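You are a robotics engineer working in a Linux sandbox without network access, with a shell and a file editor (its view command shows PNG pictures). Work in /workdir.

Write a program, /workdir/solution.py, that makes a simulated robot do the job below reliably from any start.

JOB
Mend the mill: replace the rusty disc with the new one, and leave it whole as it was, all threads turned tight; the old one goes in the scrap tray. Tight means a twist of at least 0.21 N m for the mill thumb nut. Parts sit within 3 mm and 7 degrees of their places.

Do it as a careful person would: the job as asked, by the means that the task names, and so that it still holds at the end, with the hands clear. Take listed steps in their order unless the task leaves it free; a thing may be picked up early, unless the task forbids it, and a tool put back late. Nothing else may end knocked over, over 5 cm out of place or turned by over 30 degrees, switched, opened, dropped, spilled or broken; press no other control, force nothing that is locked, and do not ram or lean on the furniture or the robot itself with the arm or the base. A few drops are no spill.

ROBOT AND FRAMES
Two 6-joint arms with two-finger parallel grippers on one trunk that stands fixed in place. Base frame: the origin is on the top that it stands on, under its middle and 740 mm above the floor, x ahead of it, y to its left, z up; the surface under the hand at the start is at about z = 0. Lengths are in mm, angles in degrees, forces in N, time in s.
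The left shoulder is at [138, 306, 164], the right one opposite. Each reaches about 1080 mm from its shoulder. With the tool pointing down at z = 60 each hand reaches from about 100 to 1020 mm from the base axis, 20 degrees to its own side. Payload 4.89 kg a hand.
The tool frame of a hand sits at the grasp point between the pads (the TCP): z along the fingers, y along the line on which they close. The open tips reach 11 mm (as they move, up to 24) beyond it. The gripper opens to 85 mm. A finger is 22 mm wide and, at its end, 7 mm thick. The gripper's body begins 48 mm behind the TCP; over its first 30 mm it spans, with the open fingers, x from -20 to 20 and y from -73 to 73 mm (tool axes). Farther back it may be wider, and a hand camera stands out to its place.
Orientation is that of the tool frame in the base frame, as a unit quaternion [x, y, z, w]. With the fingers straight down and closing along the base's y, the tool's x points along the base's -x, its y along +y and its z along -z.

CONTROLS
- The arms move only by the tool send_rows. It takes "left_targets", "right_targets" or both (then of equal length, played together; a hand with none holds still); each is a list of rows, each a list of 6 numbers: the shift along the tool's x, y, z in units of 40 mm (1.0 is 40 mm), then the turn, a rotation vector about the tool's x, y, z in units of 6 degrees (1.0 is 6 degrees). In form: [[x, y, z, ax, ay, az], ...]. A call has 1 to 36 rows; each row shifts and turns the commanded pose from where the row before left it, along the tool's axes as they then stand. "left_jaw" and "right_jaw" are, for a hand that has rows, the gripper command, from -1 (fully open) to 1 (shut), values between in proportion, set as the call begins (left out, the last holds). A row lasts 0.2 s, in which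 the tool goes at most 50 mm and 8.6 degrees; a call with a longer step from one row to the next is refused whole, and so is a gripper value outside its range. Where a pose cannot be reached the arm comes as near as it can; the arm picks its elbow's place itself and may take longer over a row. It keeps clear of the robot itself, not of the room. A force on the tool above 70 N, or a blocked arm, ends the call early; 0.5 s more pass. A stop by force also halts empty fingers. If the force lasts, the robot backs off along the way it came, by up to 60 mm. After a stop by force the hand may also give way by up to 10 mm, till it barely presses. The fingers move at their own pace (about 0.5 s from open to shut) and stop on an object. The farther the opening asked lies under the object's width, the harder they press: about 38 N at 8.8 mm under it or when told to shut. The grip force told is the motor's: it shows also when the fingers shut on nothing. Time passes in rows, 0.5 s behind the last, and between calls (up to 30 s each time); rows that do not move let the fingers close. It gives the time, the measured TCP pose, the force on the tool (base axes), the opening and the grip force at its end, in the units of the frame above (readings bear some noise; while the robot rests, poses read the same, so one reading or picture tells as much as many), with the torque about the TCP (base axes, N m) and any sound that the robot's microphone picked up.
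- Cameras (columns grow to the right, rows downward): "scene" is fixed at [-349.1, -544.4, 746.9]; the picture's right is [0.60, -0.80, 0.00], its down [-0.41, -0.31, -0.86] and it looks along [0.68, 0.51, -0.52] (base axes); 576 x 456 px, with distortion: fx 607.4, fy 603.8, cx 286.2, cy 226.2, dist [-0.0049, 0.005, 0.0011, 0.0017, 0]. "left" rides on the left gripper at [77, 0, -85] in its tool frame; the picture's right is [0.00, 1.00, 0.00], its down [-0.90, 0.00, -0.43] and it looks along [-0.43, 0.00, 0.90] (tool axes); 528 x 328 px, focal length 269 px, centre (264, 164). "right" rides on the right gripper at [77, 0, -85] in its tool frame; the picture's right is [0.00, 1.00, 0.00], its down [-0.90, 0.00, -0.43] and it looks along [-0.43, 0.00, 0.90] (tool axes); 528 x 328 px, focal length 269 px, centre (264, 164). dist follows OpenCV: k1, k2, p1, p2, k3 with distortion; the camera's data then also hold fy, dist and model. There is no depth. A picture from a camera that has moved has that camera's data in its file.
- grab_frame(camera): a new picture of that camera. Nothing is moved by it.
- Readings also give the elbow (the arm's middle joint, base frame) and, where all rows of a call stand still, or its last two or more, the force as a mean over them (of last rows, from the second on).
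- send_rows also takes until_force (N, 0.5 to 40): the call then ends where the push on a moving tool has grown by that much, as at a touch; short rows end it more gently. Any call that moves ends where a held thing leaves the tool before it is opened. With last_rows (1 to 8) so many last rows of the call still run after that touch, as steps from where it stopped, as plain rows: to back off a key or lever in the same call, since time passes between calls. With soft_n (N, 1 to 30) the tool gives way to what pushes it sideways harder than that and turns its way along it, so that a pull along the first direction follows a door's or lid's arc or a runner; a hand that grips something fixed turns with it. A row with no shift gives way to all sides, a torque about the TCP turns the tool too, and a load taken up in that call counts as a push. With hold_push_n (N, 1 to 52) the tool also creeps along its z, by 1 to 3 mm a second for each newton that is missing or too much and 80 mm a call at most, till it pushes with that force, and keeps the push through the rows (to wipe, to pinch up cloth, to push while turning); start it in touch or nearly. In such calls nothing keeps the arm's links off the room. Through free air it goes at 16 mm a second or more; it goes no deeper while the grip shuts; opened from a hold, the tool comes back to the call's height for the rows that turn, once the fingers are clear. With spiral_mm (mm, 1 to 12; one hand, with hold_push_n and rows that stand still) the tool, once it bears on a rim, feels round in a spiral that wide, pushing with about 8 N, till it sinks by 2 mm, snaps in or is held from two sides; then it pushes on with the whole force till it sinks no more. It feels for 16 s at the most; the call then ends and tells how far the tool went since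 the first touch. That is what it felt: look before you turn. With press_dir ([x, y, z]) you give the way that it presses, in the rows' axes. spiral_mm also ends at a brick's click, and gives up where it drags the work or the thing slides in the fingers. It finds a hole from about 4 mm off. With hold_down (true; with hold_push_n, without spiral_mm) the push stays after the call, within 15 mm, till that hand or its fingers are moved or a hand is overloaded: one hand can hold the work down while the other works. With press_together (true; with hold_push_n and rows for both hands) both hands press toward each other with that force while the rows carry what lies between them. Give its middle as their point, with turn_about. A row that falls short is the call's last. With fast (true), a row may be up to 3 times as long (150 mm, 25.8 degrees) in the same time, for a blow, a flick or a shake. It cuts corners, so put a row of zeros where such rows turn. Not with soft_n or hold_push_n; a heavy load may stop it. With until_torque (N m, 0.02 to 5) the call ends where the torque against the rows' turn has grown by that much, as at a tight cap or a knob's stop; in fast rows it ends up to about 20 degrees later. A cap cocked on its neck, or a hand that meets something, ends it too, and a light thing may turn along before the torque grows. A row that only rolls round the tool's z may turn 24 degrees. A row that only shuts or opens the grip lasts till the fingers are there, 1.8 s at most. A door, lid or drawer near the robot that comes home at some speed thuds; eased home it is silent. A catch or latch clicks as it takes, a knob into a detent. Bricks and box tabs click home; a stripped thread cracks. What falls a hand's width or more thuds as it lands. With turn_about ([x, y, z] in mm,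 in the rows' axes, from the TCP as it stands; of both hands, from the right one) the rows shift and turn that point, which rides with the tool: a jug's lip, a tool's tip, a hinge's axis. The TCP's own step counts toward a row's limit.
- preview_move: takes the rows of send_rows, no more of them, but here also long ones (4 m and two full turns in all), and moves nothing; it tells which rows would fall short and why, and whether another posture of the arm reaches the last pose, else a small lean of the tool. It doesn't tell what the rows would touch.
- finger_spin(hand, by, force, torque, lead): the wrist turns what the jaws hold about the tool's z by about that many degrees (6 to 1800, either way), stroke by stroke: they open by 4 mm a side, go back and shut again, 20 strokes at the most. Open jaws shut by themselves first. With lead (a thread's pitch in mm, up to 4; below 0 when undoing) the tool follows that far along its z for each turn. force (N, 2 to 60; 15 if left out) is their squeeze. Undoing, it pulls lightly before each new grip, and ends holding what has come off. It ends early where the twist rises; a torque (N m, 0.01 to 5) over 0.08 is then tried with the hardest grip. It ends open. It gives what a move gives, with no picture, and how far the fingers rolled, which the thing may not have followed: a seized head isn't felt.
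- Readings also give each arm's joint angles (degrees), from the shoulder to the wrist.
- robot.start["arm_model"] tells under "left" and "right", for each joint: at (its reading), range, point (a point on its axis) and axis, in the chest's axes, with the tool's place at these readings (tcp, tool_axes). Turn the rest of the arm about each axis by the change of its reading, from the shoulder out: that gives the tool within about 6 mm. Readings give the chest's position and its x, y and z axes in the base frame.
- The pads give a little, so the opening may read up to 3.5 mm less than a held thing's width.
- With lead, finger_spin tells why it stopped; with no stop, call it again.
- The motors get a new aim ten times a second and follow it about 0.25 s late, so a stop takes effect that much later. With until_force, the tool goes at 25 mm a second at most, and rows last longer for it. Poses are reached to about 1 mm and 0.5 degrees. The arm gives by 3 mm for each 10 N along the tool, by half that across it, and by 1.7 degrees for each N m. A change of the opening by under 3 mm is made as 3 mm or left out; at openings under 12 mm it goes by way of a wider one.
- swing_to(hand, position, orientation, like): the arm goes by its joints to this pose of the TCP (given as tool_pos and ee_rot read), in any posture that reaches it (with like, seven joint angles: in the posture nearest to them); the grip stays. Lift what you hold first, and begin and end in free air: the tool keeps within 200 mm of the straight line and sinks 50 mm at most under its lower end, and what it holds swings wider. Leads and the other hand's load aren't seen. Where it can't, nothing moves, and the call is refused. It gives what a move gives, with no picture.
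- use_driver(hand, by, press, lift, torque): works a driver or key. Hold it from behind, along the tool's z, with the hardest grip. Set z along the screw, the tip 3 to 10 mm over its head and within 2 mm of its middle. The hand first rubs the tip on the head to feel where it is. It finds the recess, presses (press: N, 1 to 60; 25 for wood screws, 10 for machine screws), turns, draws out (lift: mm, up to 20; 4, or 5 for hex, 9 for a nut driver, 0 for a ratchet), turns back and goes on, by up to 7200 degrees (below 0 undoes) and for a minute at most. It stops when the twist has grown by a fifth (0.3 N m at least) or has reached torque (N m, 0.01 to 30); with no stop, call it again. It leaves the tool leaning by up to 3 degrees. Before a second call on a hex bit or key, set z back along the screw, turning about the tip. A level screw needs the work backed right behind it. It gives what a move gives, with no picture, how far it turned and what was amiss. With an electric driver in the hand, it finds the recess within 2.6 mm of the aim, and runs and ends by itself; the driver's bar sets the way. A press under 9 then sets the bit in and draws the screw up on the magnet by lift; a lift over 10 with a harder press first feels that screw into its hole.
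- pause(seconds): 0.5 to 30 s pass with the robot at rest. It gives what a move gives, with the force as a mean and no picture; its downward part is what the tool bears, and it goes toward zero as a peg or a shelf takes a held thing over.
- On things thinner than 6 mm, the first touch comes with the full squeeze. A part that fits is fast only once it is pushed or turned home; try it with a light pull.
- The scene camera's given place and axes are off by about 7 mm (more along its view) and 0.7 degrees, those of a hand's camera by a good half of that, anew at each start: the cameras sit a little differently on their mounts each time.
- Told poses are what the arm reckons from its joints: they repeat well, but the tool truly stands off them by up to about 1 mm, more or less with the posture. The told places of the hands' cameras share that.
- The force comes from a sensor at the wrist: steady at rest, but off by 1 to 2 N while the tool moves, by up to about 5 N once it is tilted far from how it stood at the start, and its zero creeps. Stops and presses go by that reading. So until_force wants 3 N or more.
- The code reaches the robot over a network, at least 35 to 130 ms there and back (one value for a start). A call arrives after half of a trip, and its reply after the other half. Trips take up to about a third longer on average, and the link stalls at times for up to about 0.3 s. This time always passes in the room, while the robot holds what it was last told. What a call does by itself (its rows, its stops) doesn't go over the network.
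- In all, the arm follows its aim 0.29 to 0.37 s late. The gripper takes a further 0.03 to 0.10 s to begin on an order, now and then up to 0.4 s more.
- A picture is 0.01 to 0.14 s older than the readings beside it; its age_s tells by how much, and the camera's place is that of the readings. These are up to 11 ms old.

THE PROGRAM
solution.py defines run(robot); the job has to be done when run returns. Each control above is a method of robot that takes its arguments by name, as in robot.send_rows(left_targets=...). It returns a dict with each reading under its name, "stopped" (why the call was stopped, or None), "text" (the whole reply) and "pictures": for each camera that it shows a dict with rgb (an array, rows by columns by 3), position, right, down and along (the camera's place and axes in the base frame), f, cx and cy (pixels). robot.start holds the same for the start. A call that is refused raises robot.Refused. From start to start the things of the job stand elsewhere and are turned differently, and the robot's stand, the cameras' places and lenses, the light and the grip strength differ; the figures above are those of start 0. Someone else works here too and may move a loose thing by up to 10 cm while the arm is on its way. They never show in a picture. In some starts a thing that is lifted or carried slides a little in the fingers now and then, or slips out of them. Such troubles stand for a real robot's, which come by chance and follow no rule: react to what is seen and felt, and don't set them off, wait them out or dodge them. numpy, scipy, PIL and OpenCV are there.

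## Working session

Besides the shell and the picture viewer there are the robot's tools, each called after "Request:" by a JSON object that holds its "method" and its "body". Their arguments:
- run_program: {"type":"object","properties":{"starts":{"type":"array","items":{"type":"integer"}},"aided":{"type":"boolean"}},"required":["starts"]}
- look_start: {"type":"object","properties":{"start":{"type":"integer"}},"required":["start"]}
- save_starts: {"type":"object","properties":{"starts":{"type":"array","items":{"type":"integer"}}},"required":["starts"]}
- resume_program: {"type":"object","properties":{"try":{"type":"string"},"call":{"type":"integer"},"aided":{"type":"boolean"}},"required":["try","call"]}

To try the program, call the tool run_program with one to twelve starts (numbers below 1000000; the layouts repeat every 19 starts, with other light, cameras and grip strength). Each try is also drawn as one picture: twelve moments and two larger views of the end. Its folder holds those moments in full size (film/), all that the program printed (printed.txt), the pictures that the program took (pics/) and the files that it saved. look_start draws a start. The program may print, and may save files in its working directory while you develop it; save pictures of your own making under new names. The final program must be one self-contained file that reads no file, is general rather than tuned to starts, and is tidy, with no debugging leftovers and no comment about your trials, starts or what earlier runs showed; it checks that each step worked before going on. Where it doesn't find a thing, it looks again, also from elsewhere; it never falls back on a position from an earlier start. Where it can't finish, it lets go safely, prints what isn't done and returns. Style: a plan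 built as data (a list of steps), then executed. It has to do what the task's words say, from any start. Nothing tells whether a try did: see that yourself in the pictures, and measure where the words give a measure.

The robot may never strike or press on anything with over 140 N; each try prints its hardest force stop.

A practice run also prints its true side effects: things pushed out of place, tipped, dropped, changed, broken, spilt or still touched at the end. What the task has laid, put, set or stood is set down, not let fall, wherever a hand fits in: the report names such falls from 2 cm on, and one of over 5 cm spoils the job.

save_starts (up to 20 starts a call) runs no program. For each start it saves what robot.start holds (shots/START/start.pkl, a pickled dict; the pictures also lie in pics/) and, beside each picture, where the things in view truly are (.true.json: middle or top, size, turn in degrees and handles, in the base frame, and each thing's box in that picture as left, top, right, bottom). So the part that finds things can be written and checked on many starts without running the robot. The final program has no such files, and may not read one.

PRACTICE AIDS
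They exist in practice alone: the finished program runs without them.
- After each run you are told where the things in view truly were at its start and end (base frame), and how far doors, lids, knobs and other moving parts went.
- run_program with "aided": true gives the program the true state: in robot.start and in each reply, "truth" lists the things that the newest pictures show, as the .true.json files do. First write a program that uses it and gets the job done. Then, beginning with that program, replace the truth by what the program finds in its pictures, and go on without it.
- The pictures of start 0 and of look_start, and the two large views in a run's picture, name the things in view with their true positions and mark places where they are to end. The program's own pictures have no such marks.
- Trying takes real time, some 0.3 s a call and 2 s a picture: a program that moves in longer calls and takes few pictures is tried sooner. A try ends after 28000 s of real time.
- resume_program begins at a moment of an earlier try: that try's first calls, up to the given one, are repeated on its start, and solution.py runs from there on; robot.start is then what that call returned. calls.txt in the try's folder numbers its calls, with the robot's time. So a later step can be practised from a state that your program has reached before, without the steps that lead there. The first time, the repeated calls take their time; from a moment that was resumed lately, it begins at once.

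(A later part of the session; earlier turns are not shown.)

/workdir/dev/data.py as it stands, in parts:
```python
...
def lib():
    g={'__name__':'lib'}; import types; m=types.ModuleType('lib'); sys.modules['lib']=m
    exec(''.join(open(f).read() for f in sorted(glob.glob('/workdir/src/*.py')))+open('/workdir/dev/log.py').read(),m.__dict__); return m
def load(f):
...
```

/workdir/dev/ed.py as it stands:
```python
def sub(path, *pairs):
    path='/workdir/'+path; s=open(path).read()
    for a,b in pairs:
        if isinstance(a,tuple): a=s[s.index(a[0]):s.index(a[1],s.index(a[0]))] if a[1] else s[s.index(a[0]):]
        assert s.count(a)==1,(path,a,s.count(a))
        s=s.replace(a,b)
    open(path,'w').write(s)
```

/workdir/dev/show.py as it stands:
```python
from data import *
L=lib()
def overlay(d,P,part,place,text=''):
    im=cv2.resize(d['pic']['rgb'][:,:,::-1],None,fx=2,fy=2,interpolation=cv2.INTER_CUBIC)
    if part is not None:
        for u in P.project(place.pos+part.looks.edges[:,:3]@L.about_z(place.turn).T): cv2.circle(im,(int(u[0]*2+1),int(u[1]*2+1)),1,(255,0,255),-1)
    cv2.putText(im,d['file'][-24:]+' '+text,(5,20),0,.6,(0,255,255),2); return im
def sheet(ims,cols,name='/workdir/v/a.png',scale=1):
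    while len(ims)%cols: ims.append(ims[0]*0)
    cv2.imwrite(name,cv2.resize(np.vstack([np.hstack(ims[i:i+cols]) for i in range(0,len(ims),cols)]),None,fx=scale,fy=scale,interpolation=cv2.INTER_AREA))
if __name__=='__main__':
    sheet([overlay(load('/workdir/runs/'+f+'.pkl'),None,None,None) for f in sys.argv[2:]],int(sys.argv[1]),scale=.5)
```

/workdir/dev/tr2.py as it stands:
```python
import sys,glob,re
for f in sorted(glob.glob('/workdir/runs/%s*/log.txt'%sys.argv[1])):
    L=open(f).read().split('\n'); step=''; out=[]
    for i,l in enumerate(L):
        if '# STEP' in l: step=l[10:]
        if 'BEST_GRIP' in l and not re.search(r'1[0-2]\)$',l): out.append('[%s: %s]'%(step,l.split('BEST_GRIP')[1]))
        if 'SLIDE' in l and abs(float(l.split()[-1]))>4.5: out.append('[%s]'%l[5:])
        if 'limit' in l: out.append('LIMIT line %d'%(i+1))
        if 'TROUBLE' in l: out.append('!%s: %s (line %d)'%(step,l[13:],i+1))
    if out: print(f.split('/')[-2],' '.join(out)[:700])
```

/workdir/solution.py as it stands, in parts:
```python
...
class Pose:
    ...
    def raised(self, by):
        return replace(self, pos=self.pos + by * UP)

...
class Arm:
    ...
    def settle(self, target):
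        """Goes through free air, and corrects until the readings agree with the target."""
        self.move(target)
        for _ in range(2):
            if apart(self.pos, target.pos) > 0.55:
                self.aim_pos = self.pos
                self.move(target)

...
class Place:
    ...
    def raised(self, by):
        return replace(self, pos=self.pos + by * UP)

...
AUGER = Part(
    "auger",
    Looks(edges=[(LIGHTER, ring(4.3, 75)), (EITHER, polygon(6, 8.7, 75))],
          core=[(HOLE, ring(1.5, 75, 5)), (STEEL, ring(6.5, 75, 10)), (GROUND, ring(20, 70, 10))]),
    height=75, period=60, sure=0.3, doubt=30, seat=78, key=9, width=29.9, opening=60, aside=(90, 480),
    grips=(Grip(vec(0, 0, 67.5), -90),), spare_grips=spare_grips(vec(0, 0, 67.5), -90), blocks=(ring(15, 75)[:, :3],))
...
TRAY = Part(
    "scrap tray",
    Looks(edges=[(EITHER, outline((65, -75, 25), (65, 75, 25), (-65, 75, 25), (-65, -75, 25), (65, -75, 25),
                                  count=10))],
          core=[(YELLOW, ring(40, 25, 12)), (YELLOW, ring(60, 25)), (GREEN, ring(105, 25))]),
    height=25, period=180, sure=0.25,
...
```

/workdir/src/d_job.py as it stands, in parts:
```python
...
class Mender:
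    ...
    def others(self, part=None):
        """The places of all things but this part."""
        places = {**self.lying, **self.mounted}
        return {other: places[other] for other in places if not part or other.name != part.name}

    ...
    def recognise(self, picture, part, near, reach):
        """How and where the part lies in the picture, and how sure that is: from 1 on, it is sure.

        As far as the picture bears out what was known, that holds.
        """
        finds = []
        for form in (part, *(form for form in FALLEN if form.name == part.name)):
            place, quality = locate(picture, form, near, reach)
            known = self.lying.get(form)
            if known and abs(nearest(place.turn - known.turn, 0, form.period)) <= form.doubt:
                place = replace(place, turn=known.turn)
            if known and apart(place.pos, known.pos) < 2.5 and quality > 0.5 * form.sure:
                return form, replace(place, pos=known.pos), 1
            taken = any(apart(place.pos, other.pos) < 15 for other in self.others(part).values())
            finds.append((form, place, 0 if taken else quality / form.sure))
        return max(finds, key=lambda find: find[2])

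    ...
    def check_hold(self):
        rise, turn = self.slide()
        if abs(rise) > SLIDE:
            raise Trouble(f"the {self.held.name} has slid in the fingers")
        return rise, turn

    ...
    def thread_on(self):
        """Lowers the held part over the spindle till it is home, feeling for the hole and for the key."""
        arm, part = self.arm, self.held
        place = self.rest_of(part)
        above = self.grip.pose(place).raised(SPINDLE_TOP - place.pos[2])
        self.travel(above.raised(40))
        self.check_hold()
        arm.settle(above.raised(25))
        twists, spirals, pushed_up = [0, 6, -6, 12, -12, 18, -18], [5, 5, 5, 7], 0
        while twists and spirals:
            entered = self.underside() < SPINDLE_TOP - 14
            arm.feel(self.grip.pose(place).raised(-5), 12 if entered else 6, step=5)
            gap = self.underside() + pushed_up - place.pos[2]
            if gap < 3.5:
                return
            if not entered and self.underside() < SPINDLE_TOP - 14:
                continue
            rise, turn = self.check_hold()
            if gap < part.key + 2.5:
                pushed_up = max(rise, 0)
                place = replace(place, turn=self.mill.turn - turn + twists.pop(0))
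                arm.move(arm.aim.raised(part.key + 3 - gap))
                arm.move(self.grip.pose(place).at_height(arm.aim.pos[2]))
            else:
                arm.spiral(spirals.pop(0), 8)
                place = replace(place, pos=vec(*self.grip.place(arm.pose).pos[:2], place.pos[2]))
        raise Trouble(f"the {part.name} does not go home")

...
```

```bash
cd /workdir; for s in 101 112; do echo == $s; awk '/STEP put on the auger/,/STEP put on the hopper/' runs/031_start$s/log.txt | cut -c1-190 | grep -v preview | grep -E 'PIC|SLIDE|feel|TROUBLE|LOCATE|spiral' | head -70; done
```

```text
== 101
270 PIC p024 ['sight', 'take_from_bench'] 
   # LOCATE auger q 0.49 at [460.1 340.2] 1 reach 150 known 0.0 1.3 err [0.1 0.2 0. ] -2.0 tilt 0
274 t465 feel<shut_on<take_from_bench [460.8, 340.2, 67.1] yaw -90.4 tilt 0.3 F [0.3, -0.4, -0.4] T 0.01 w 60.3  
   # TROUBLE the part slipped out of the fingers
289 PIC p025 ['sight', 'take_from_bench'] 
   # LOCATE auger q 0.44 at [394.3  15. ] 42 reach 150 known 43.3 -17.3 err [-0.7 -1.   0. ] 27.2 tilt 0
   # LOCATE auger form2 q 0.20 at [389.1  21.8] 116 reach 150  err [-5.9  5.8  0. ] 0.0 tilt 0
293 PIC p026 ['sight', 'sight'] 
   # LOCATE auger q 0.52 at [394.3  15.5] 17 reach 150 known 43.8 17.7 err [-0.7 -0.5  0. ] 2.2 tilt 0
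   # LOCATE auger form2 q 0.23 at [387.5  20. ] 107 reach 150  err [-7.5  4.   0. ] 0.0 tilt 0
297 t494 feel<shut_on<take_from_bench [394.0, 15.3, 67.3] yaw -90.4 tilt 0.1 F [-0.1, 0.3, -0.9] T 0.01 w 60.3  
302 PIC p027 ['slide', 'check_hold'] HELD auger off [-0.4  0.5  0.3] turn 22.4 tilt 0
   # SLIDE auger turn 25 rise -0.6
304 t507 feel<thread_on<put_on [370.2, -110.3, 152.0] yaw -90.4 tilt 0.2 F [-0.6, -0.1, 0.7] T 0.0 w 27.8 stopped in row 26 : FORCE; the commanded pose now lies on the row's line, as far alo
305 t508 feel<thread_on<put_on [370.2, -110.5, 151.7] yaw -90.3 tilt 0.2 F [0.7, -1.4, 0.3] T 0.01 w 27.8 stopped in row 3 : FORCE; the commanded pose now lies on the row's line, as far alon
307 PIC p028 ['slide', 'check_hold'] HELD auger off [-0.4 -0.1 -0.2] turn 22.3 tilt 0
   # SLIDE auger turn 0 rise 2.6
310 t513 feel<thread_on<put_on [370.2, -110.5, 151.6] yaw -89.8 tilt 0.2 F [0.1, -0.5, 0.6] T -0.01 w 27.8 stopped in row 4 : FORCE; the commanded pose now lies on the row's line, as far alo
312 PIC p029 ['slide', 'check_hold'] HELD auger off [-0.5 -0.2 -0.1] turn 22.8 tilt 0
   # SLIDE auger turn 18 rise 1.4
315 t518 feel<thread_on<put_on [370.1, -110.9, 151.0] yaw -102.3 tilt 0.1 F [0.2, -0.7, -0.3] T 0.0 w 27.8 stopped in row 3 : FORCE; the commanded pose now lies on the row's line, as far alo
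317 PIC p030 ['slide', 'check_hold'] HELD auger off [-0.9 -0.3  0.5] turn 22.3 tilt 0
   # SLIDE auger turn -21 rise 0.1
320 t524 feel<thread_on<put_on [370.4, -110.7, 151.3] yaw -75.3 tilt 0.3 F [-0.5, 0.2, 0.9] T 0.0 w 27.8 stopped in row 4 : FORCE; the commanded pose now lies on the row's line, as far along
322 PIC p031 ['slide', 'check_hold'] HELD auger off [-0.2  0.1  0.1] turn 22.3 tilt 0
   # SLIDE auger turn 23 rise 1.9
325 t529 feel<thread_on<put_on [369.9, -110.8, 150.6] yaw -101.3 tilt 0.2 F [0.7, -0.5, 0.5] T -0.01 w 27.8 stopped in row 4 : FORCE; the commanded pose now lies on the row's line, as far al
327 PIC p032 ['slide', 'check_hold'] HELD auger off [-0.7  0.1  0.9] turn 22.3 tilt 1
   # SLIDE auger turn 21 rise 1.2
330 t534 feel<thread_on<put_on [369.5, -110.8, 150.6] yaw -123.2 tilt 0.0 F [-0.6, -0.3, 0.8] T 0.02 w 27.8 stopped in row 3 : FORCE; the commanded pose now lies on the row's line, as far al
332 PIC p033 ['slide', 'check_hold'] HELD auger off [-0.9 -0.   0.9] turn 22.2 tilt 1
   # SLIDE auger turn 0 rise 2.0
335 t541 feel<thread_on<put_on [370.3, -110.6, 150.8] yaw -72.0 tilt 0.1 F [-0.3, -0.2, 0.0] T 0.01 w 27.8 stopped in row 4 : FORCE; the commanded pose now lies on the row's line, as far alo
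337 PIC p034 ['slide', 'check_hold'] HELD auger off [-0.7 -0.1  0.7] turn 22.2 tilt 1
   # SLIDE auger turn 28 rise 2.2
   # TROUBLE the auger does not go home
343 t552 feel<travel<set_down [369.6, -110.6, 258.2] yaw -136.1 tilt 0.2 F [0.3, -0.4, -1.3] T -0.01 w 27.8  
345 t561 feel<set_down<recover [460.3, 339.9, 66.9] yaw -90.4 tilt 0.3 F [-0.3, -0.3, 0.5] T 0.01 w 27.8 stopped in row 17 : FORCE; the commanded pose now lies on the row's line, as far alon
354 PIC p035 ['sight', 'take_from_bench'] 
   # LOCATE auger q 0.48 at [460.  340.8] 37 reach 150 known 1.0 -23.0 err [-0.  -0.2  0. ] 14.6 tilt 0
358 t576 feel<shut_on<take_from_bench [461.0, 339.6, 66.9] yaw -90.3 tilt 0.3 F [0.8, 0.3, -0.4] T 0.02 w 59.9  
   # TROUBLE the part slipped out of the fingers
372 PIC p036 ['sight', 'take_from_bench'] 
   # LOCATE auger q 0.47 at [461.5 341.2] 24 reach 150 known 48.2 24.6 err [0.5 0.2 0. ] 2.2 tilt 0
   # LOCATE auger form2 q 0.16 at [587.5 133.4] 134 reach 150  err [ 126.5 -207.6    0. ] 0.0 tilt 0
376 PIC p037 ['sight', 'sight'] 
   # LOCATE auger q 0.49 at [460.7 340.9] 9 reach 150 known 47.8 9.7 err [-0.3 -0.1  0. ] -12.6 tilt 0
   # LOCATE auger form2 q 0.19 at [466.4 344.9] 70 reach 150  err [5.4 3.9 0. ] 0.0 tilt 0
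380 t602 feel<shut_on<take_from_bench [461.2, 341.1, 66.9] yaw -90.3 tilt 0.1 F [-0.1, 0.1, 0.0] T 0.0 w 60.3  
385 PIC p038 ['slide', 'check_hold'] HELD auger off [-0.2  0.4 -2.4] turn 22.3 tilt 0
   # SLIDE auger turn 20 rise -2.4
387 t617 feel<thread_on<put_on [369.8, -110.2, 154.0] yaw -90.3 tilt 0.1 F [0.4, -0.3, 0.5] T 0.01 w 27.8 stopped in row 26 : FORCE; the commanded pose now lies on the row's line, as far alo
388 t619 feel<thread_on<put_on [369.7, -110.1, 153.3] yaw -90.3 tilt 0.2 F [0.7, -1.1, -1.4] T -0.01 w 27.8 stopped in row 3 : FORCE; the commanded pose now lies on the row's line, as far al
390 PIC p039 ['slide', 'check_hold'] HELD auger off [-0.   0.3 -2.1] turn 22.3 tilt 1
   # SLIDE auger turn 16 rise 0.9
393 t624 feel<thread_on<put_on [369.6, -110.4, 152.0] yaw -106.0 tilt 0.2 F [0.2, -0.2, -0.4] T 0.0 w 27.8 stopped in row 4 : FORCE; the commanded pose now lies on the row's line, as far alo
395 PIC p040 ['slide', 'check_hold'] HELD auger off [-0.5  0.4 -1.6] turn 22.0 tilt 1
   # SLIDE auger turn 6 rise -0.1
398 t629 feel<thread_on<put_on [369.9, -110.4, 153.0] yaw -90.4 tilt 0.3 F [0.2, -0.4, 0.3] T 0.02 w 27.8 stopped in row 4 : FORCE; the commanded pose now lies on the row's line, as far alon
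400 PIC p041 ['slide', 'check_hold'] HELD auger off [-0.4  0.1 -1.5] turn 22.3 tilt 1
   # SLIDE auger turn 15 rise 1.8
403 t635 feel<thread_on<put_on [369.8, -110.5, 146.6] yaw -111.1 tilt 0.2 F [-0.3, 1.1, 0.0] T 0.01 w 27.8 stopped in row 4 : FORCE; the commanded pose now lies on the row's line, as far alo
== 112
275 PIC p025 ['sight', 'take_from_bench'] 
   # LOCATE auger q 0.60 at [507.5 570.8] -1 reach 150 known 0.9 -1.2 err [-1.5 -0.2  0. ] -0.8 tilt 0
279 t468 feel<shut_on<take_from_bench [508.0, 570.8, 68.2] yaw -89.7 tilt 0.4 F [-0.5, -0.2, 0.4] T 0.0 w 60.5  
   # TROUBLE the part slipped out of the fingers
292 PIC p026 ['sight', 'take_from_bench'] 
   # LOCATE auger q 0.16 at [641.2 545.1] 52 reach 150 known 168.7 -8.1 err [127.2 -57.9   6. ] 21.2 tilt 91
   # LOCATE auger form2 q 0.17 at [641.3 315.3] 138 reach 150  err [ 127.3 -287.7    0. ] 0.0 tilt 91
296 PIC p027 ['sight', 'sight'] 
   # LOCATE auger q 0.13 at [792.2 183. ] 25 reach 150 known 417.9 24.9 err [ 278.2 -420.     6. ] -5.8 tilt 91
   # LOCATE auger form2 q 0.13 at [492.2 159.9] 352 reach 150  err [ -21.8 -443.1    0. ] 0.0 tilt 91
299 PIC p028 ['guesses', 'take_from_bench'] 
   # LOCATE auger q 0.19 at [ 461.1 -360.2] 54 reach 450 known 831.9 -6.8 err [ -52.9 -963.2    6. ] 22.5 tilt 91
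   # LOCATE auger form2 q 0.19 at [ 626.8 -153.3] 261 reach 450  err [ 112.8 -756.3    0. ] 0.0 tilt 91
303 PIC p029 ['sight', 'take_from_bench'] 
   # LOCATE auger q 0.16 at [ 490.8 -305.6] 46 reach 150 known 776.8 -13.8 err [ -23.2 -908.6    6. ] 15.5 tilt 91
   # LOCATE auger form2 q 0.17 at [ 629.9 -275.5] 97 reach 150  err [ 115.9 -878.5    0. ] 0.0 tilt 91
309 PIC p030 ['guesses', 'take_from_bench'] 
   # LOCATE auger q 0.24 at [489.7 534.7] 57 reach 450 known 63.5 -3.7 err [-24.3 -68.3   6. ] 25.6 tilt 91
   # LOCATE auger form2 q 0.34 at [512.2 607.7] 90 reach 450  err [-1.8  4.7  0. ] 0.0 tilt 91
313 PIC p031 ['sight', 'take_from_bench'] 
   # LOCATE auger q 0.22 at [666.2 626.6] 22 reach 150 known 235.3 21.2 err [152.2  23.6   6. ] -9.5 tilt 91
   # LOCATE auger form2 q 0.30 at [512.2 602.9] 91 reach 150  err [-1.8 -0.1  0. ] 0.0 tilt 91
317 t523 feel<shut_on<take_from_bench [512.5, 598.0, 26.2] yaw 90.5 tilt 0.1 F [-0.4, -0.4, 0.4] T 0.01 w 57.6  
323 t534 feel<set_down<fetch [414.7, 570.4, 26.4] yaw 0.6 tilt 0.0 F [-0.4, -0.2, 1.4] T 0.01 w 27.7 stopped in row 16 : FORCE; the commanded pose now lies on the row's line, as far along as
330 PIC p032 ['sight', 'take_from_bench'] 
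   # LOCATE auger q 0.13 at [530.1 460.3] 16 reach 150  err [ 110.1 -110.7    6. ] 13.5 tilt 91
   # LOCATE auger form2 q 0.28 at [419.2 570.6] 0 reach 150 known 0.5 -0.2 err [-0.8 -0.4  0. ] 0.0 tilt 91
334 t553 feel<shut_on<take_from_bench [427.3, 570.5, 24.4] yaw 0.8 tilt 49.9 F [-1.2, 2.6, 0.8] T 0.29 w 57.6  
344 t564 feel<set_down<fetch [439.0, 600.4, 45.7] yaw 0.4 tilt 40.2 F [1.6, -2.1, 2.1] T 0.23 w 27.7 stopped in row 16 : FORCE; the commanded pose now lies on the row's line, as far along as
351 PIC p033 ['sight', 'take_from_bench'] 
   # LOCATE auger q 0.55 at [447.7 600.3] 58 reach 150 known 1.3 -2.9 err [-1.3 -0.7  0. ] 4.5 tilt 0
355 t580 feel<shut_on<take_from_bench [448.5, 601.0, 67.2] yaw -89.7 tilt 0.3 F [-0.1, 0.1, 0.7] T 0.02 w 60.1  
361 PIC p034 ['slide', 'check_hold'] HELD auger off [ 0.2  1.1 -2.2] turn -7.3 tilt 0
   # SLIDE auger turn -7 rise -3.6
364 t598 feel<thread_on<put_on [419.3, 89.9, 153.4] yaw -89.7 tilt 0.3 F [-0.2, -0.6, 1.3] T 0.03 w 27.7 stopped in row 26 : FORCE; the commanded pose now lies on the row's line, as far alon
365 t599 feel<thread_on<put_on [419.2, 90.0, 153.4] yaw -89.6 tilt 0.3 F [-0.1, 0.1, 1.3] T 0.03 w 27.7 stopped in row 3 : FORCE; the commanded pose now lies on the row's line, as far along 
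367 PIC p035 ['slide', 'check_hold'] HELD auger off [ 0.   0.9 -3.1] turn -7.4 tilt 1
   # SLIDE auger turn -16 rise -5.0
370 t604 feel<thread_on<put_on [419.2, 90.2, 153.4] yaw -73.9 tilt 0.1 F [0.4, -0.6, 1.4] T 0.0 w 27.7 stopped in row 4 : FORCE; the commanded pose now lies on the row's line, as far along a
372 PIC p036 ['slide', 'check_hold'] HELD auger off [ 0.4  0.8 -2.9] turn -8.1 tilt 1
   # SLIDE auger turn -7 rise -2.9
375 t609 feel<thread_on<put_on [419.1, 90.2, 147.9] yaw -76.4 tilt 0.2 F [0.1, -0.9, 1.6] T 0.0 w 27.7 stopped in row 4 : FORCE; the commanded pose now lies on the row's line, as far along a
```

```bash
cd /workdir; cat dev/held2.py; cd dev; python3 held2.py 030 031 2>&1 | tail -40
```

```text
from show import *
import collections,re
from multiprocessing import Pool
PARTS={p.name:p for p in (L.NUT,L.CRANK,L.HOPPER,L.AUGER,L.RUNNER,L.OLD_DISC,L.NEW_DISC)}
about_z,about_y,UP,lattice=L.about_z,L.about_y,L.UP,L.lattice
def corners():
    p=lattice((-4.5,4.5),(-37,37),np.arange(2,10,1.5)); return np.hstack([p,np.sign(p)*(1,0,0)])
D2=L.Looks(edges=[(L.EITHER, L.ring(28, 16, 32)), (L.LIGHTER, L.ring(4.8, 16, 10)), (L.EITHER, L.tabs(4.5, 28.5, 37, 9.7)),(L.EITHER,corners())],skirt=[(L.EITHER, L.ring(28, 0)),(L.EITHER,L.mirrored(L.line((4.5,37,1),(-4.5,37,1),6)))],core=L.NEW_DISC.looks.core,marks=L.NEW_DISC.looks.patches[3:])
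def slide_of(picture, looks, place, pose):
    level = about_z(pose.yaw)
    def score(slides):
        pitch = level @ about_y(slides[:, 2:3]) @ level.T
        pos = pose.pos + pitch @ (place.pos - pose.pos) + slides[:, :2] @ np.array([level[:, 0], UP])
        rot = pitch @ about_z(place.turn+slides[:,3:])
        return (looks.sharpness(picture, pos, rot) + 0.3 * looks.tint(picture, pos, rot, looks.patches)
                - 0.004 * slides[:, 0] ** 2 - 0.0015 * np.abs(slides[:, 2]))
    tries = lattice((-1, 0, 1), np.arange(-30, 9, 0.75), np.arange(-18, 19, 3),[0])
    best=L.climb(score, tries[score(tries).argmax()], (0.5, 0.5, 1.5,0), rounds=3)
    tries=best+lattice([0],[0],[0],np.arange(-28,29,1)); best=tries[score(tries).argmax()]
    return L.climb(score,best,(.3,.3,.7,.5),rounds=2)
def job(f):
    d=load(f)
    if not d['held'] or L.NAMES[d['held']] not in d['T'] or d['who'][2] not in('thread_on','put_on','turn_true') and d['who'][1] not in ('turn_true',): return
    p=PARTS[d['held']]; P=L.Picture(d['pic'],d['mount']); g=L.Grip(*d['grip']); pose=L.Pose.of(d['pos'],d['rot']); e=g.place(pose); t=L.true_place(p.name,d['T'])
    r,t_=L.slide_of(P,p,e,pose); s=[0,r,0,t_]
    return p.name,bool(e.pos[2]<175),round(L.nearest(e.turn+s[3]-t.turn,0,p.period),1),round(L.nearest(t.turn-e.turn,0,p.period),1),round(e.pos[2]+s[1]-t.pos[2],1),f[14:]
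if __name__=='__main__':
    fs=sorted(sum((glob.glob('/workdir/runs/%s*/p*.pkl'%a) for a in sys.argv[1:]),[])); fs=[f for f in fs if 'start108' not in f or int(f[-7:-4])<50]
    R=collections.defaultdict(list)
    with Pool(2) as pool:
        for r in pool.map(job,fs):
            if r: R[r[:2]].append(r[2:])
    for k,v in sorted(R.items()):
        print(k,len(v),'err',np.percentile([x[0] for x in v],[0,10,50,90,100]).round(1),'true',np.percentile([x[1] for x in v],[0,50,100]),'z err',np.percentile([x[2] for x in v],[0,10,50,90,100]).round(1))
        if k[0] not in('hopper','thumb nut'): print([(x[0],x[3]) for x in v if abs(x[0])>4])
('auger', False) 11 err [-4.3 -2.8 -0.2  2.   3.2] true [-6.  -0.2  1.3] z err [-1.1 -0.8 -0.1  0.4  0.4]
[(np.float64(-4.3), '030_start104/p026.pkl')]
('auger', True) 2 err [2.4 2.7 3.8 4.9 5.2] true [-0.4 -0.3 -0.2] z err [0.3 0.5 1.3 2.1 2.3]
[(np.float64(5.2), '030_start102/p027.pkl')]
('crank', False) 11 err [-0.4 -0.4  0.   0.8  1.6] true [-1.6 -0.1  0.4] z err [-3.2 -2.3 -1.7 -1.2  0.6]
[]
('crank', True) 23 err [-0.8 -0.5  0.1  0.9  1.6] true [-1.6 -0.3  0.8] z err [-3.7 -2.6 -1.9 -0.2  0.2]
[]
('hopper', False) 11 err [-9.2 -7.7  0.2  7.6  8.8] true [-0.5 -0.1  0.4] z err [-2.1 -1.9 -0.3  5.6 18.9]
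('new disc', False) 14 err [-0.5 -0.3  0.1  1.2  1.3] true [-1.3 -0.2  1.5] z err [-1.9 -1.8 -0.6  0.2  1.9]
[]
('new disc', True) 12 err [-0.1  0.2  0.6  1.3  1.3] true [-15.5  -14.45  -6.4 ] z err [-1.9 -1.5 -1.1 -0.6 -0.5]
[]
('runner', False) 13 err [-0.8 -0.4  0.   1.   1.8] true [-1.2 -0.3  0.4] z err [-0.4 -0.4  0.2  1.1  1.3]
[]
('runner', True) 35 err [-1.2 -0.9  0.   1.4  2.2] true [-1.3  0.   1.1] z err [-0.5  0.   0.3  0.9  1.4]
[]
('thumb nut', False) 13 err [-2.3 -1.9  0.1 13.1 17.5] true [-0.5  0.   0.7] z err [-3.2 -2.7 -1.1 -0.5  0.3]
```

```bash
cd /workdir/dev; cat > /tmp/e1.py <<'EOF'
import sys; sys.path.insert(0,'/workdir/dev')
from ed import sub
sub('src/d_job.py',
("""        finds = []
        for form in (part, *(form""","""        finds, rivals = [], [place for other, place in self.others(part).items() if TRAY not in (part, other)]
        for form in (part, *(form"""),
("""for other in self.others(part).values())
            finds""","""for other in rivals)
            finds"""),
("""        self.check_hold()
        arm.settle(above.raised(25))
        twists, spirals, pushed_up = [0, 6, -6, 12, -12, 18, -18], [5, 5, 5, 7], 0
""","""        _, turn_in_the_open = self.check_hold()
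        arm.settle(above.raised(25))
        twists, spirals, pushed_up = [0, 7, -7, 14, -14, 21, -21, 28], [5, 5, 5, 7], 0
"""),
("""                pushed_up = max(rise, 0)
""","""                pushed_up = max(rise, 0)
                turn = turn_in_the_open if part is AUGER else turn    # its hexagon is lost against the mill
"""))
EOF
python3 /tmp/e1.py; cd ..; grep -n "rivals" src/d_job.py; cat src/*.py dev/log.py > solution.py; python3 -c "import ast;ast.parse(open('solution.py').read())"
```

```text
87:        finds, rivals = [], [place for other, place in self.others(part).items() if TRAY not in (part, other)]
95:            taken = any(apart(place.pos, other.pos) < 15 for other in rivals)
```

Request:
{"method": "run_program", "body": {"starts": [101,108,122,123,124,125,126,127,128,129,130,131], "aided": true}}

```text
start 101: the program ran to its end; ended at 711 s after 411 calls; force stops 0; side effects: none; picture: runs/032_start101/film.png
truly, at the start (base frame, mm): new disc middle [243.0, -198.0, 8.0], turned 133.0 degrees; mill runner middle [370.0, -110.0, 74.0], turned -90.0 degrees; feed auger middle [370.0, -110.0, 115.0], turned -90.0 degrees; corn hopper middle [370.0, -110.0, 89.0], turned -90.0 degrees; mill crank middle [370.0, -150.0, 170.0], turned -90.0 degrees; mill thumb nut middle [370.0, -110.0, 171.0], turned -90.0 degrees; scrap top [430.0, 190.0, 4.0], turned -90.0 degrees; corn mill leaflet middle [656.0, -369.0, 133.0], turned -83.0 degrees; scrap tray middle [430.0, 190.0, 13.0], turned -90.0 degrees
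truly, at the end (base frame, mm): new disc middle [370.0, -109.0, 54.0], turned 90.0 degrees; mill runner middle [370.0, -110.0, 74.0], turned -90.0 degrees; feed auger middle [370.0, -110.0, 115.0], turned -90.0 degrees; corn hopper middle [371.0, -110.0, 89.0], turned -90.0 degrees; mill crank middle [370.0, -149.0, 170.0], turned -90.0 degrees; mill thumb nut middle [370.0, -110.0, 171.0], turned 162.0 degrees; rusty disc middle [431.0, 190.0, 12.0], turned -45.0 degrees; scrap top [430.0, 190.0, 4.0], turned -90.0 degrees; scrap tray middle [430.0, 190.0, 13.0], turned -90.0 degrees
The mill is mended.

start 108: the program ran to its end; ended at 763 s after 459 calls; force stops 0; side effects: none; picture: runs/032_start108/film.png
truly, at the start (base frame, mm): new disc middle [143.0, 217.0, 8.0], turned -33.0 degrees; mill runner middle [270.0, 140.0, 74.0], turned -90.0 degrees; feed auger middle [270.0, 140.0, 115.0], turned -90.0 degrees; corn hopper middle [270.0, 140.0, 89.0], turned -90.0 degrees; mill crank middle [270.0, 100.0, 170.0], turned -90.0 degrees; mill thumb nut middle [270.0, 140.0, 171.0], turned -90.0 degrees; scrap top [330.0, 440.0, 4.0], turned -90.0 degrees; corn mill leaflet middle [510.0, -121.0, 133.0], turned -84.0 degrees; scrap tray middle [330.0, 440.0, 13.0], turned -90.0 degrees
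truly, at the end (base frame, mm): new disc middle [270.0, 140.0, 54.0], turned -90.0 degrees; mill runner middle [270.0, 140.0, 74.0], turned -89.0 degrees; feed auger middle [270.0, 140.0, 115.0], turned -89.0 degrees; corn hopper middle [271.0, 139.0, 89.0], turned -90.0 degrees; mill crank middle [271.0, 101.0, 170.0], turned -89.0 degrees; mill thumb nut middle [270.0, 140.0, 171.0], turned 162.0 degrees; rusty disc middle [331.0, 438.0, 12.0], turned -89.0 degrees; scrap top [330.0, 440.0, 4.0], turned -90.0 degrees
Could not take off the hopper: the part slipped out of the fingers.
The mill is mended.

start 122: the program ran to its end; ended at 672 s after 429 calls; force stops 0; side effects: none; picture: runs/032_start122/film.png
truly, at the start (base frame, mm): new disc middle [197.0, -206.0, 8.0], turned 87.0 degrees; feed auger middle [370.0, -110.0, 115.0], turned -90.0 degrees; corn hopper middle [370.0, -110.0, 89.0], turned -90.0 degrees; mill crank middle [370.0, -150.0, 170.0], turned -90.0 degrees; mill thumb nut middle [370.0, -110.0, 171.0], turned -90.0 degrees; scrap top [430.0, 190.0, 4.0], turned -90.0 degrees; corn mill leaflet middle [577.0, -401.0, 133.0], turned -88.0 degrees; scrap tray middle [430.0, 190.0, 13.0], turned -90.0 degrees
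truly, at the end (base frame, mm): new disc middle [370.0, -109.0, 54.0], turned 89.0 degrees; mill runner middle [370.0, -110.0, 74.0], turned -90.0 degrees; feed auger middle [370.0, -110.0, 115.0], turned -91.0 degrees; corn hopper middle [371.0, -111.0, 89.0], turned -90.0 degrees; mill crank middle [370.0, -149.0, 170.0], turned -90.0 degrees; mill thumb nut middle [370.0, -110.0, 171.0], turned 162.0 degrees; rusty disc middle [431.0, 191.0, 12.0], turned -45.0 degrees; scrap top [430.0, 190.0, 4.0], turned -90.0 degrees; scrap tray middle [430.0, 190.0, 13.0], turned -90.0 degrees
Could not put on the new disc: the part slipped out of the fingers.
The mill is mended.

start 123: the program ran to its end; ended at 705 s after 419 calls; force stops 0; side effects: none; picture: runs/032_start123/film.png
truly, at the start (base frame, mm): new disc middle [190.0, -150.0, 8.0], turned -103.0 degrees; mill runner middle [420.0, 40.0, 74.0], turned -90.0 degrees; feed auger middle [420.0, 40.0, 115.0], turned -90.0 degrees; corn hopper middle [420.0, 40.0, 89.0], turned -90.0 degrees; mill crank middle [420.0, 0.0, 170.0], turned -90.0 degrees; mill thumb nut middle [420.0, 40.0, 171.0], turned -90.0 degrees; scrap top [480.0, 340.0, 4.0], turned -90.0 degrees; corn mill leaflet middle [603.0, -275.0, 133.0], turned -85.0 degrees; scrap tray middle [480.0, 340.0, 13.0], turned -90.0 degrees
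truly, at the end (base frame, mm): new disc middle [420.0, 41.0, 54.0], turned -90.0 degrees; mill runner middle [420.0, 40.0, 74.0], turned -92.0 degrees; feed auger middle [420.0, 40.0, 115.0], turned -92.0 degrees; corn hopper middle [420.0, 40.0, 89.0], turned -90.0 degrees; mill crank middle [419.0, 1.0, 170.0], turned -91.0 degrees; mill thumb nut middle [420.0, 40.0, 171.0], turned 144.0 degrees; rusty disc middle [480.0, 340.0, 12.0], turned -90.0 degrees; scrap top [480.0, 340.0, 4.0], turned -90.0 degrees
The mill is mended.

start 124: the program ran to its end; ended at 712 s after 444 calls; force stops 0; side effects: cm scrap was pushed out of place; picture: runs/032_start124/film.png
truly, at the start (base frame, mm): new disc middle [287.0, 13.0, 8.0], turned 142.0 degrees; mill runner middle [420.0, 90.0, 74.0], turned -90.0 degrees; feed auger middle [420.0, 90.0, 115.0], turned -90.0 degrees; corn hopper middle [420.0, 90.0, 89.0], turned -90.0 degrees; mill crank middle [420.0, 50.0, 170.0], turned -90.0 degrees; mill thumb nut middle [420.0, 90.0, 171.0], turned -90.0 degrees; scrap top [480.0, 390.0, 4.0], turned -90.0 degrees; corn mill leaflet middle [702.0, -56.0, 133.0], turned -91.0 degrees; scrap tray middle [480.0, 390.0, 13.0], turned -90.0 degrees
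truly, at the end (base frame, mm): new disc middle [420.0, 91.0, 54.0], turned 90.0 degrees; mill runner middle [420.0, 90.0, 74.0], turned -90.0 degrees; feed auger middle [420.0, 90.0, 115.0], turned -94.0 degrees; corn hopper middle [420.0, 89.0, 89.0], turned -90.0 degrees; mill crank middle [419.0, 50.0, 170.0], turned -92.0 degrees; mill thumb nut middle [420.0, 90.0, 171.0], turned 117.0 degrees; rusty disc middle [416.0, 355.0, 12.0], turned -88.0 degrees; scrap top [413.0, 351.0, 4.0], turned -87.0 degrees; scrap tray middle [413.0, 351.0, 13.0], turned -87.0 degrees
Could not put on the hopper: the hopper has slid in the fingers.
The mill is mended.

start 125: the program ran to its end; ended at 695 s after 442 calls; force stops 0; side effects: none; picture: runs/032_start125/film.png
truly, at the start (base frame, mm): new disc middle [200.0, 37.0, 8.0], turned 35.0 degrees; mill runner middle [420.0, 40.0, 74.0], turned -90.0 degrees; feed auger middle [420.0, 40.0, 115.0], turned -90.0 degrees; corn hopper middle [420.0, 40.0, 89.0], turned -90.0 degrees; mill crank middle [420.0, 0.0, 170.0], turned -90.0 degrees; mill thumb nut middle [420.0, 40.0, 171.0], turned -90.0 degrees; scrap top [480.0, 340.0, 4.0], turned -90.0 degrees; corn mill leaflet middle [594.0, -211.0, 133.0], turned -91.0 degrees; scrap tray middle [480.0, 340.0, 13.0], turned -90.0 degrees
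truly, at the end (base frame, mm): new disc middle [420.0, 41.0, 54.0], turned 91.0 degrees; mill runner middle [420.0, 40.0, 74.0], turned -89.0 degrees; feed auger middle [420.0, 40.0, 115.0], turned -86.0 degrees; corn hopper middle [420.0, 40.0, 89.0], turned -90.0 degrees; mill crank middle [421.0, 1.0, 170.0], turned -89.0 degrees; mill thumb nut middle [420.0, 40.0, 171.0], turned 158.0 degrees; rusty disc middle [481.0, 341.0, 12.0], turned -86.0 degrees; scrap top [480.0, 340.0, 4.0], turned -90.0 degrees
Could not take off the thumb nut: the part slipped out of the fingers.
Could not take off the auger: the part slipped out of the fingers.
The mill is mended.

start 126: the program ran to its end; ended at 680 s after 405 calls; force stops 0; side effects: none; picture: runs/032_start126/film.png
truly, at the start (base frame, mm): new disc middle [196.0, -306.0, 8.0], turned -128.0 degrees; mill runner middle [420.0, -60.0, 74.0], turned -90.0 degrees; feed auger middle [420.0, -60.0, 115.0], turned -90.0 degrees; corn hopper middle [420.0, -60.0, 89.0], turned -90.0 degrees; mill crank middle [420.0, -100.0, 170.0], turned -90.0 degrees; mill thumb nut middle [420.0, -60.0, 171.0], turned -90.0 degrees; scrap top [480.0, 240.0, 4.0], turned -90.0 degrees; corn mill leaflet middle [596.0, -394.0, 133.0], turned -104.0 degrees; scrap tray middle [480.0, 240.0, 13.0], turned -90.0 degrees
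truly, at the end (base frame, mm): new disc middle [420.0, -59.0, 54.0], turned -90.0 degrees; mill runner middle [420.0, -60.0, 74.0], turned -91.0 degrees; feed auger middle [420.0, -60.0, 115.0], turned -91.0 degrees; corn hopper middle [420.0, -60.0, 89.0], turned -90.0 degrees; mill crank middle [419.0, -99.0, 170.0], turned -91.0 degrees; mill thumb nut middle [420.0, -60.0, 171.0], turned 160.0 degrees; rusty disc middle [480.0, 241.0, 12.0], turned -90.0 degrees; scrap top [480.0, 240.0, 4.0], turned -90.0 degrees; scrap tray middle [480.0, 240.0, 13.0], turned -90.0 degrees
The mill is mended.

start 127: the program ran to its end; ended at 975 s after 609 calls; force stops 0; side effects: none; picture: runs/032_start127/film.png
truly, at the start (base frame, mm): new disc middle [144.0, 217.0, 8.0], turned -33.0 degrees; mill runner middle [270.0, 140.0, 74.0], turned -90.0 degrees; feed auger middle [270.0, 140.0, 115.0], turned -90.0 degrees; corn hopper middle [270.0, 140.0, 89.0], turned -90.0 degrees; mill crank middle [270.0, 100.0, 170.0], turned -90.0 degrees; mill thumb nut middle [270.0, 140.0, 171.0], turned -90.0 degrees; scrap top [330.0, 440.0, 4.0], turned -90.0 degrees; corn mill leaflet middle [510.0, -122.0, 133.0], turned -84.0 degrees; scrap tray middle [330.0, 440.0, 13.0], turned -90.0 degrees
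truly, at the end (base frame, mm): 
Could not put on the new disc: the fingers did not get the new disc.
Could not put on the new disc: the new disc has slid in the fingers.
Could not put on the runner: the left arm was stopped on its way.
Could not put on the runner: the runner has slid in the fingers.
Could not put on the runner: the runner is not to be found within reach.
Could not put on the runner: the runner is not to be found within reach.
Could not put on the runner: the runner is not to be found within reach.
Could not put on the runner: the runner is not to be found within reach.
Could not put on the runner: the runner is not to be found within reach.
Could not put on the runner: the runner is not to be found within reach.
Could not put on the runner: the runner is not to be found within reach.
Could not put on the runner: the runner is not to be found within reach.
Not done: put on the runner; put on the auger; put on the hopper; put on the crank; put on the thumb nut; screw the thumb nut tight; check the mill and draw the hand clear.

start 128: the program ran to its end; ended at 703 s after 436 calls; force stops 0; side effects: none; picture: runs/032_start128/film.png
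truly, at the start (base frame, mm): new disc middle [139.0, -78.0, 8.0], turned -32.0 degrees; feed auger middle [320.0, 140.0, 115.0], turned -90.0 degrees; corn hopper middle [320.0, 140.0, 89.0], turned -90.0 degrees; mill crank middle [320.0, 100.0, 170.0], turned -90.0 degrees; mill thumb nut middle [320.0, 140.0, 171.0], turned -90.0 degrees; scrap top [380.0, 440.0, 4.0], turned -90.0 degrees; corn mill leaflet middle [468.0, -223.0, 133.0], turned -103.0 degrees; scrap tray middle [380.0, 440.0, 13.0], turned -90.0 degrees
truly, at the end (base frame, mm): new disc middle [320.0, 140.0, 54.0], turned 90.0 degrees; mill runner middle [320.0, 141.0, 74.0], turned -90.0 degrees; feed auger middle [320.0, 140.0, 115.0], turned -90.0 degrees; corn hopper middle [320.0, 141.0, 89.0], turned -91.0 degrees; mill crank middle [320.0, 101.0, 170.0], turned -91.0 degrees; mill thumb nut middle [320.0, 140.0, 171.0], turned 157.0 degrees; rusty disc middle [380.0, 441.0, 12.0], turned -90.0 degrees; scrap top [380.0, 440.0, 4.0], turned -90.0 degrees
Could not put on the thumb nut: the fingers did not get the thumb nut.
The mill is mended.

start 129: the program ran to its end; ended at 723 s after 428 calls; force stops 0; side effects: none; picture: runs/032_start129/film.png
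truly, at the start (base frame, mm): new disc middle [230.0, -221.0, 8.0], turned -101.0 degrees; mill runner middle [220.0, -60.0, 74.0], turned -90.0 degrees; feed auger middle [220.0, -60.0, 115.0], turned -90.0 degrees; corn hopper middle [220.0, -60.0, 89.0], turned -90.0 degrees; mill crank middle [220.0, -100.0, 170.0], turned -90.0 degrees; mill thumb nut middle [220.0, -60.0, 171.0], turned -90.0 degrees; scrap top [280.0, 240.0, 4.0], turned -90.0 degrees; corn mill leaflet middle [406.0, -337.0, 133.0], turned -88.0 degrees
truly, at the end (base frame, mm): new disc middle [220.0, -60.0, 54.0], turned -90.0 degrees; mill runner middle [221.0, -60.0, 74.0], turned -89.0 degrees; feed auger middle [220.0, -60.0, 115.0], turned -90.0 degrees; corn hopper middle [220.0, -59.0, 89.0], turned -89.0 degrees; mill crank middle [220.0, -99.0, 170.0], turned -90.0 degrees; mill thumb nut middle [220.0, -60.0, 171.0], turned 147.0 degrees; rusty disc middle [281.0, 241.0, 12.0], turned -180.0 degrees; scrap top [280.0, 240.0, 4.0], turned -90.0 degrees; scrap tray middle [280.0, 240.0, 13.0], turned -90.0 degrees
The mill is mended.

start 130: the program ran to its end; ended at 721 s after 429 calls; force stops 0; side effects: none; picture: runs/032_start130/film.png
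truly, at the start (base frame, mm): new disc middle [222.0, -44.0, 8.0], turned -95.0 degrees; mill runner middle [320.0, 140.0, 74.0], turned -90.0 degrees; feed auger middle [320.0, 140.0, 115.0], turned -90.0 degrees; corn hopper middle [320.0, 140.0, 89.0], turned -90.0 degrees; mill crank middle [320.0, 100.0, 170.0], turned -90.0 degrees; mill thumb nut middle [320.0, 140.0, 171.0], turned -90.0 degrees; scrap top [380.0, 440.0, 4.0], turned -90.0 degrees; corn mill leaflet middle [548.0, -142.0, 133.0], turned -74.0 degrees; scrap tray middle [380.0, 440.0, 13.0], turned -90.0 degrees
truly, at the end (base frame, mm): new disc middle [321.0, 140.0, 54.0], turned 90.0 degrees; mill runner middle [320.0, 140.0, 74.0], turned -90.0 degrees; feed auger middle [320.0, 140.0, 115.0], turned -90.0 degrees; corn hopper middle [320.0, 140.0, 89.0], turned -91.0 degrees; mill crank middle [320.0, 101.0, 170.0], turned -90.0 degrees; mill thumb nut middle [320.0, 140.0, 171.0], turned 163.0 degrees; rusty disc middle [379.0, 441.0, 12.0], turned -90.0 degrees; scrap top [380.0, 440.0, 4.0], turned -90.0 degrees
Could not put on the new disc: the fingers did not get the new disc.
The mill is mended.

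start 131: the program ran to its end; ended at 669 s after 422 calls; force stops 0; side effects: none; picture: runs/032_start131/film.png
truly, at the start (base frame, mm): new disc middle [337.0, -46.0, 8.0], turned 37.0 degrees; mill runner middle [420.0, 90.0, 74.0], turned -90.0 degrees; feed auger middle [420.0, 90.0, 115.0], turned -90.0 degrees; corn hopper middle [420.0, 90.0, 89.0], turned -90.0 degrees; mill crank middle [420.0, 50.0, 170.0], turned -90.0 degrees; mill thumb nut middle [420.0, 90.0, 171.0], turned -90.0 degrees; scrap top [480.0, 390.0, 4.0], turned -90.0 degrees; corn mill leaflet middle [717.0, -231.0, 133.0], turned -93.0 degrees; scrap tray middle [480.0, 390.0, 13.0], turned -90.0 degrees
truly, at the end (base frame, mm): new disc middle [420.0, 91.0, 54.0], turned -89.0 degrees; mill runner middle [420.0, 90.0, 74.0], turned -91.0 degrees; feed auger middle [420.0, 90.0, 115.0], turned -91.0 degrees; corn hopper middle [420.0, 91.0, 89.0], turned -90.0 degrees; mill crank middle [420.0, 51.0, 170.0], turned -91.0 degrees; mill thumb nut middle [420.0, 90.0, 171.0], turned 158.0 degrees; rusty disc middle [481.0, 391.0, 12.0], turned -85.0 degrees; scrap top [480.0, 390.0, 4.0], turned -90.0 degrees
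The mill is mended.
```

```bash
cd /workdir; python3 dev/tr2.py 032; grep -n -E 'LOCATE scrap|STEP' runs/032_start124/log.txt | cut -c1-170 | head -40; cat runs/032_start124/printed.txt | head; ls runs/032_start124
```

```text
032_start101 [SLIDE crank turn 0 rise -25.0]
032_start108 !take off the hopper: the part slipped out of the fingers (line 134)
032_start122 !put on the new disc: the part slipped out of the fingers (line 207)
032_start124 [SLIDE hopper turn -8 rise -22.8] !put on the hopper: the hopper has slid in the fingers (line 274) [SLIDE hopper turn 0 rise -20.5]
032_start125 !take off the thumb nut: the part slipped out of the fingers (line 95) !take off the auger: the part slipped out of the fingers (line 167)
032_start127 !put on the new disc: the fingers did not get the new disc (line 231) [SLIDE new disc turn -1 rise 8.6] !put on the new disc: the new disc has slid in the fingers (line 265) [SLIDE new disc turn -12 rise -9.5] !put on the runner: the left arm was stopped on its way (line 333) [SLIDE runner turn -5 rise -25.4] !put on the runner: the runner has slid in the fingers (line 356) [SLIDE runner turn -10 rise -30.0] !put on the runner: the runner is not to be found within reach (line 389) !put on the runner: the runner is not to be found within reach (line 413) !put on the runner: the runner is not to be found within reach (line 437) !put on the runner: the runner is not to be found within reach (li
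032_start128 !put on the thumb nut: the fingers did not get the thumb nut (line 319)
032_start129 [put on the new disc:  (90, 0, '', 440, 0)]
032_start130 !put on the new disc: the fingers did not get the new disc (line 207)
1:   # STEP move the right arm out of the way
6:   # STEP find the mill
23:   # STEP look over the bench
26:   # LOCATE scrap tray q 0.65 at [482.3 387.6] 0 reach 450  err [ 2.3 -2.4  0. ] 0.1 tilt 0 (not in view)
29:   # LOCATE scrap tray q 0.57 at [483.1 391.9] 0 reach 450 known 4.3 0.0 err [3.1 1.9 0. ] 0.1 tilt 0
32:   # LOCATE scrap tray q 0.66 at [478.9 386.5] 0 reach 450 known 3.6 -0.1 err [-1.1 -3.5  0. ] 0.0 tilt 0 (not in view)
33:   # STEP choose how to hold the parts
34:   # STEP undo the thumb nut
87:   # STEP take off the thumb nut
98:   # STEP take off the crank
115:   # STEP take off the hopper
133:   # STEP take off the auger
150:   # STEP take off the runner
167:   # STEP put the rusty disc in the scrap tray
170:   # LOCATE scrap tray q 0.59 at [480.7 390.8] 0 reach 150 known 3.5 0.0 err [0.7 0.8 0. ] 0.1 tilt 0
188:   # LOCATE scrap tray q 0.57 at [480.4 390.5] -0 reach 150 known 0.3 -0.2 err [0.4 0.5 0. ] -0.1 tilt 0
189:   # STEP put on the new disc
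217:   # STEP put on the runner
241:   # STEP put on the auger
259:   # STEP put on the hopper
306:   # STEP put on the crank
326:   # STEP put on the thumb nut
344:   # STEP screw the thumb nut tight
407:   # STEP check the mill and draw the hand clear
Could not put on the hopper: the hopper has slid in the fingers.
The mill is mended.
calls.txt
film
film.png
log.txt
p001.pkl
p002.pkl
p003.pkl
p004.pkl
p005.pkl
p006.pkl
p007.pkl
p008.pkl
p009.pkl
p010.pkl
p011.pkl
p012.pkl
p013.pkl
p014.pkl
p015.pkl
p016.pkl
p017.pkl
p018.pkl
p019.pkl
p020.pkl
p021.pkl
p022.pkl
p023.pkl
p024.pkl
p025.pkl
p026.pkl
p027.pkl
p028.pkl
p029.pkl
p030.pkl
p031.pkl
p032.pkl
p033.pkl
p034.pkl
p035.pkl
p036.pkl
p037.pkl
p038.pkl
pics
printed.txt
solution.py
```

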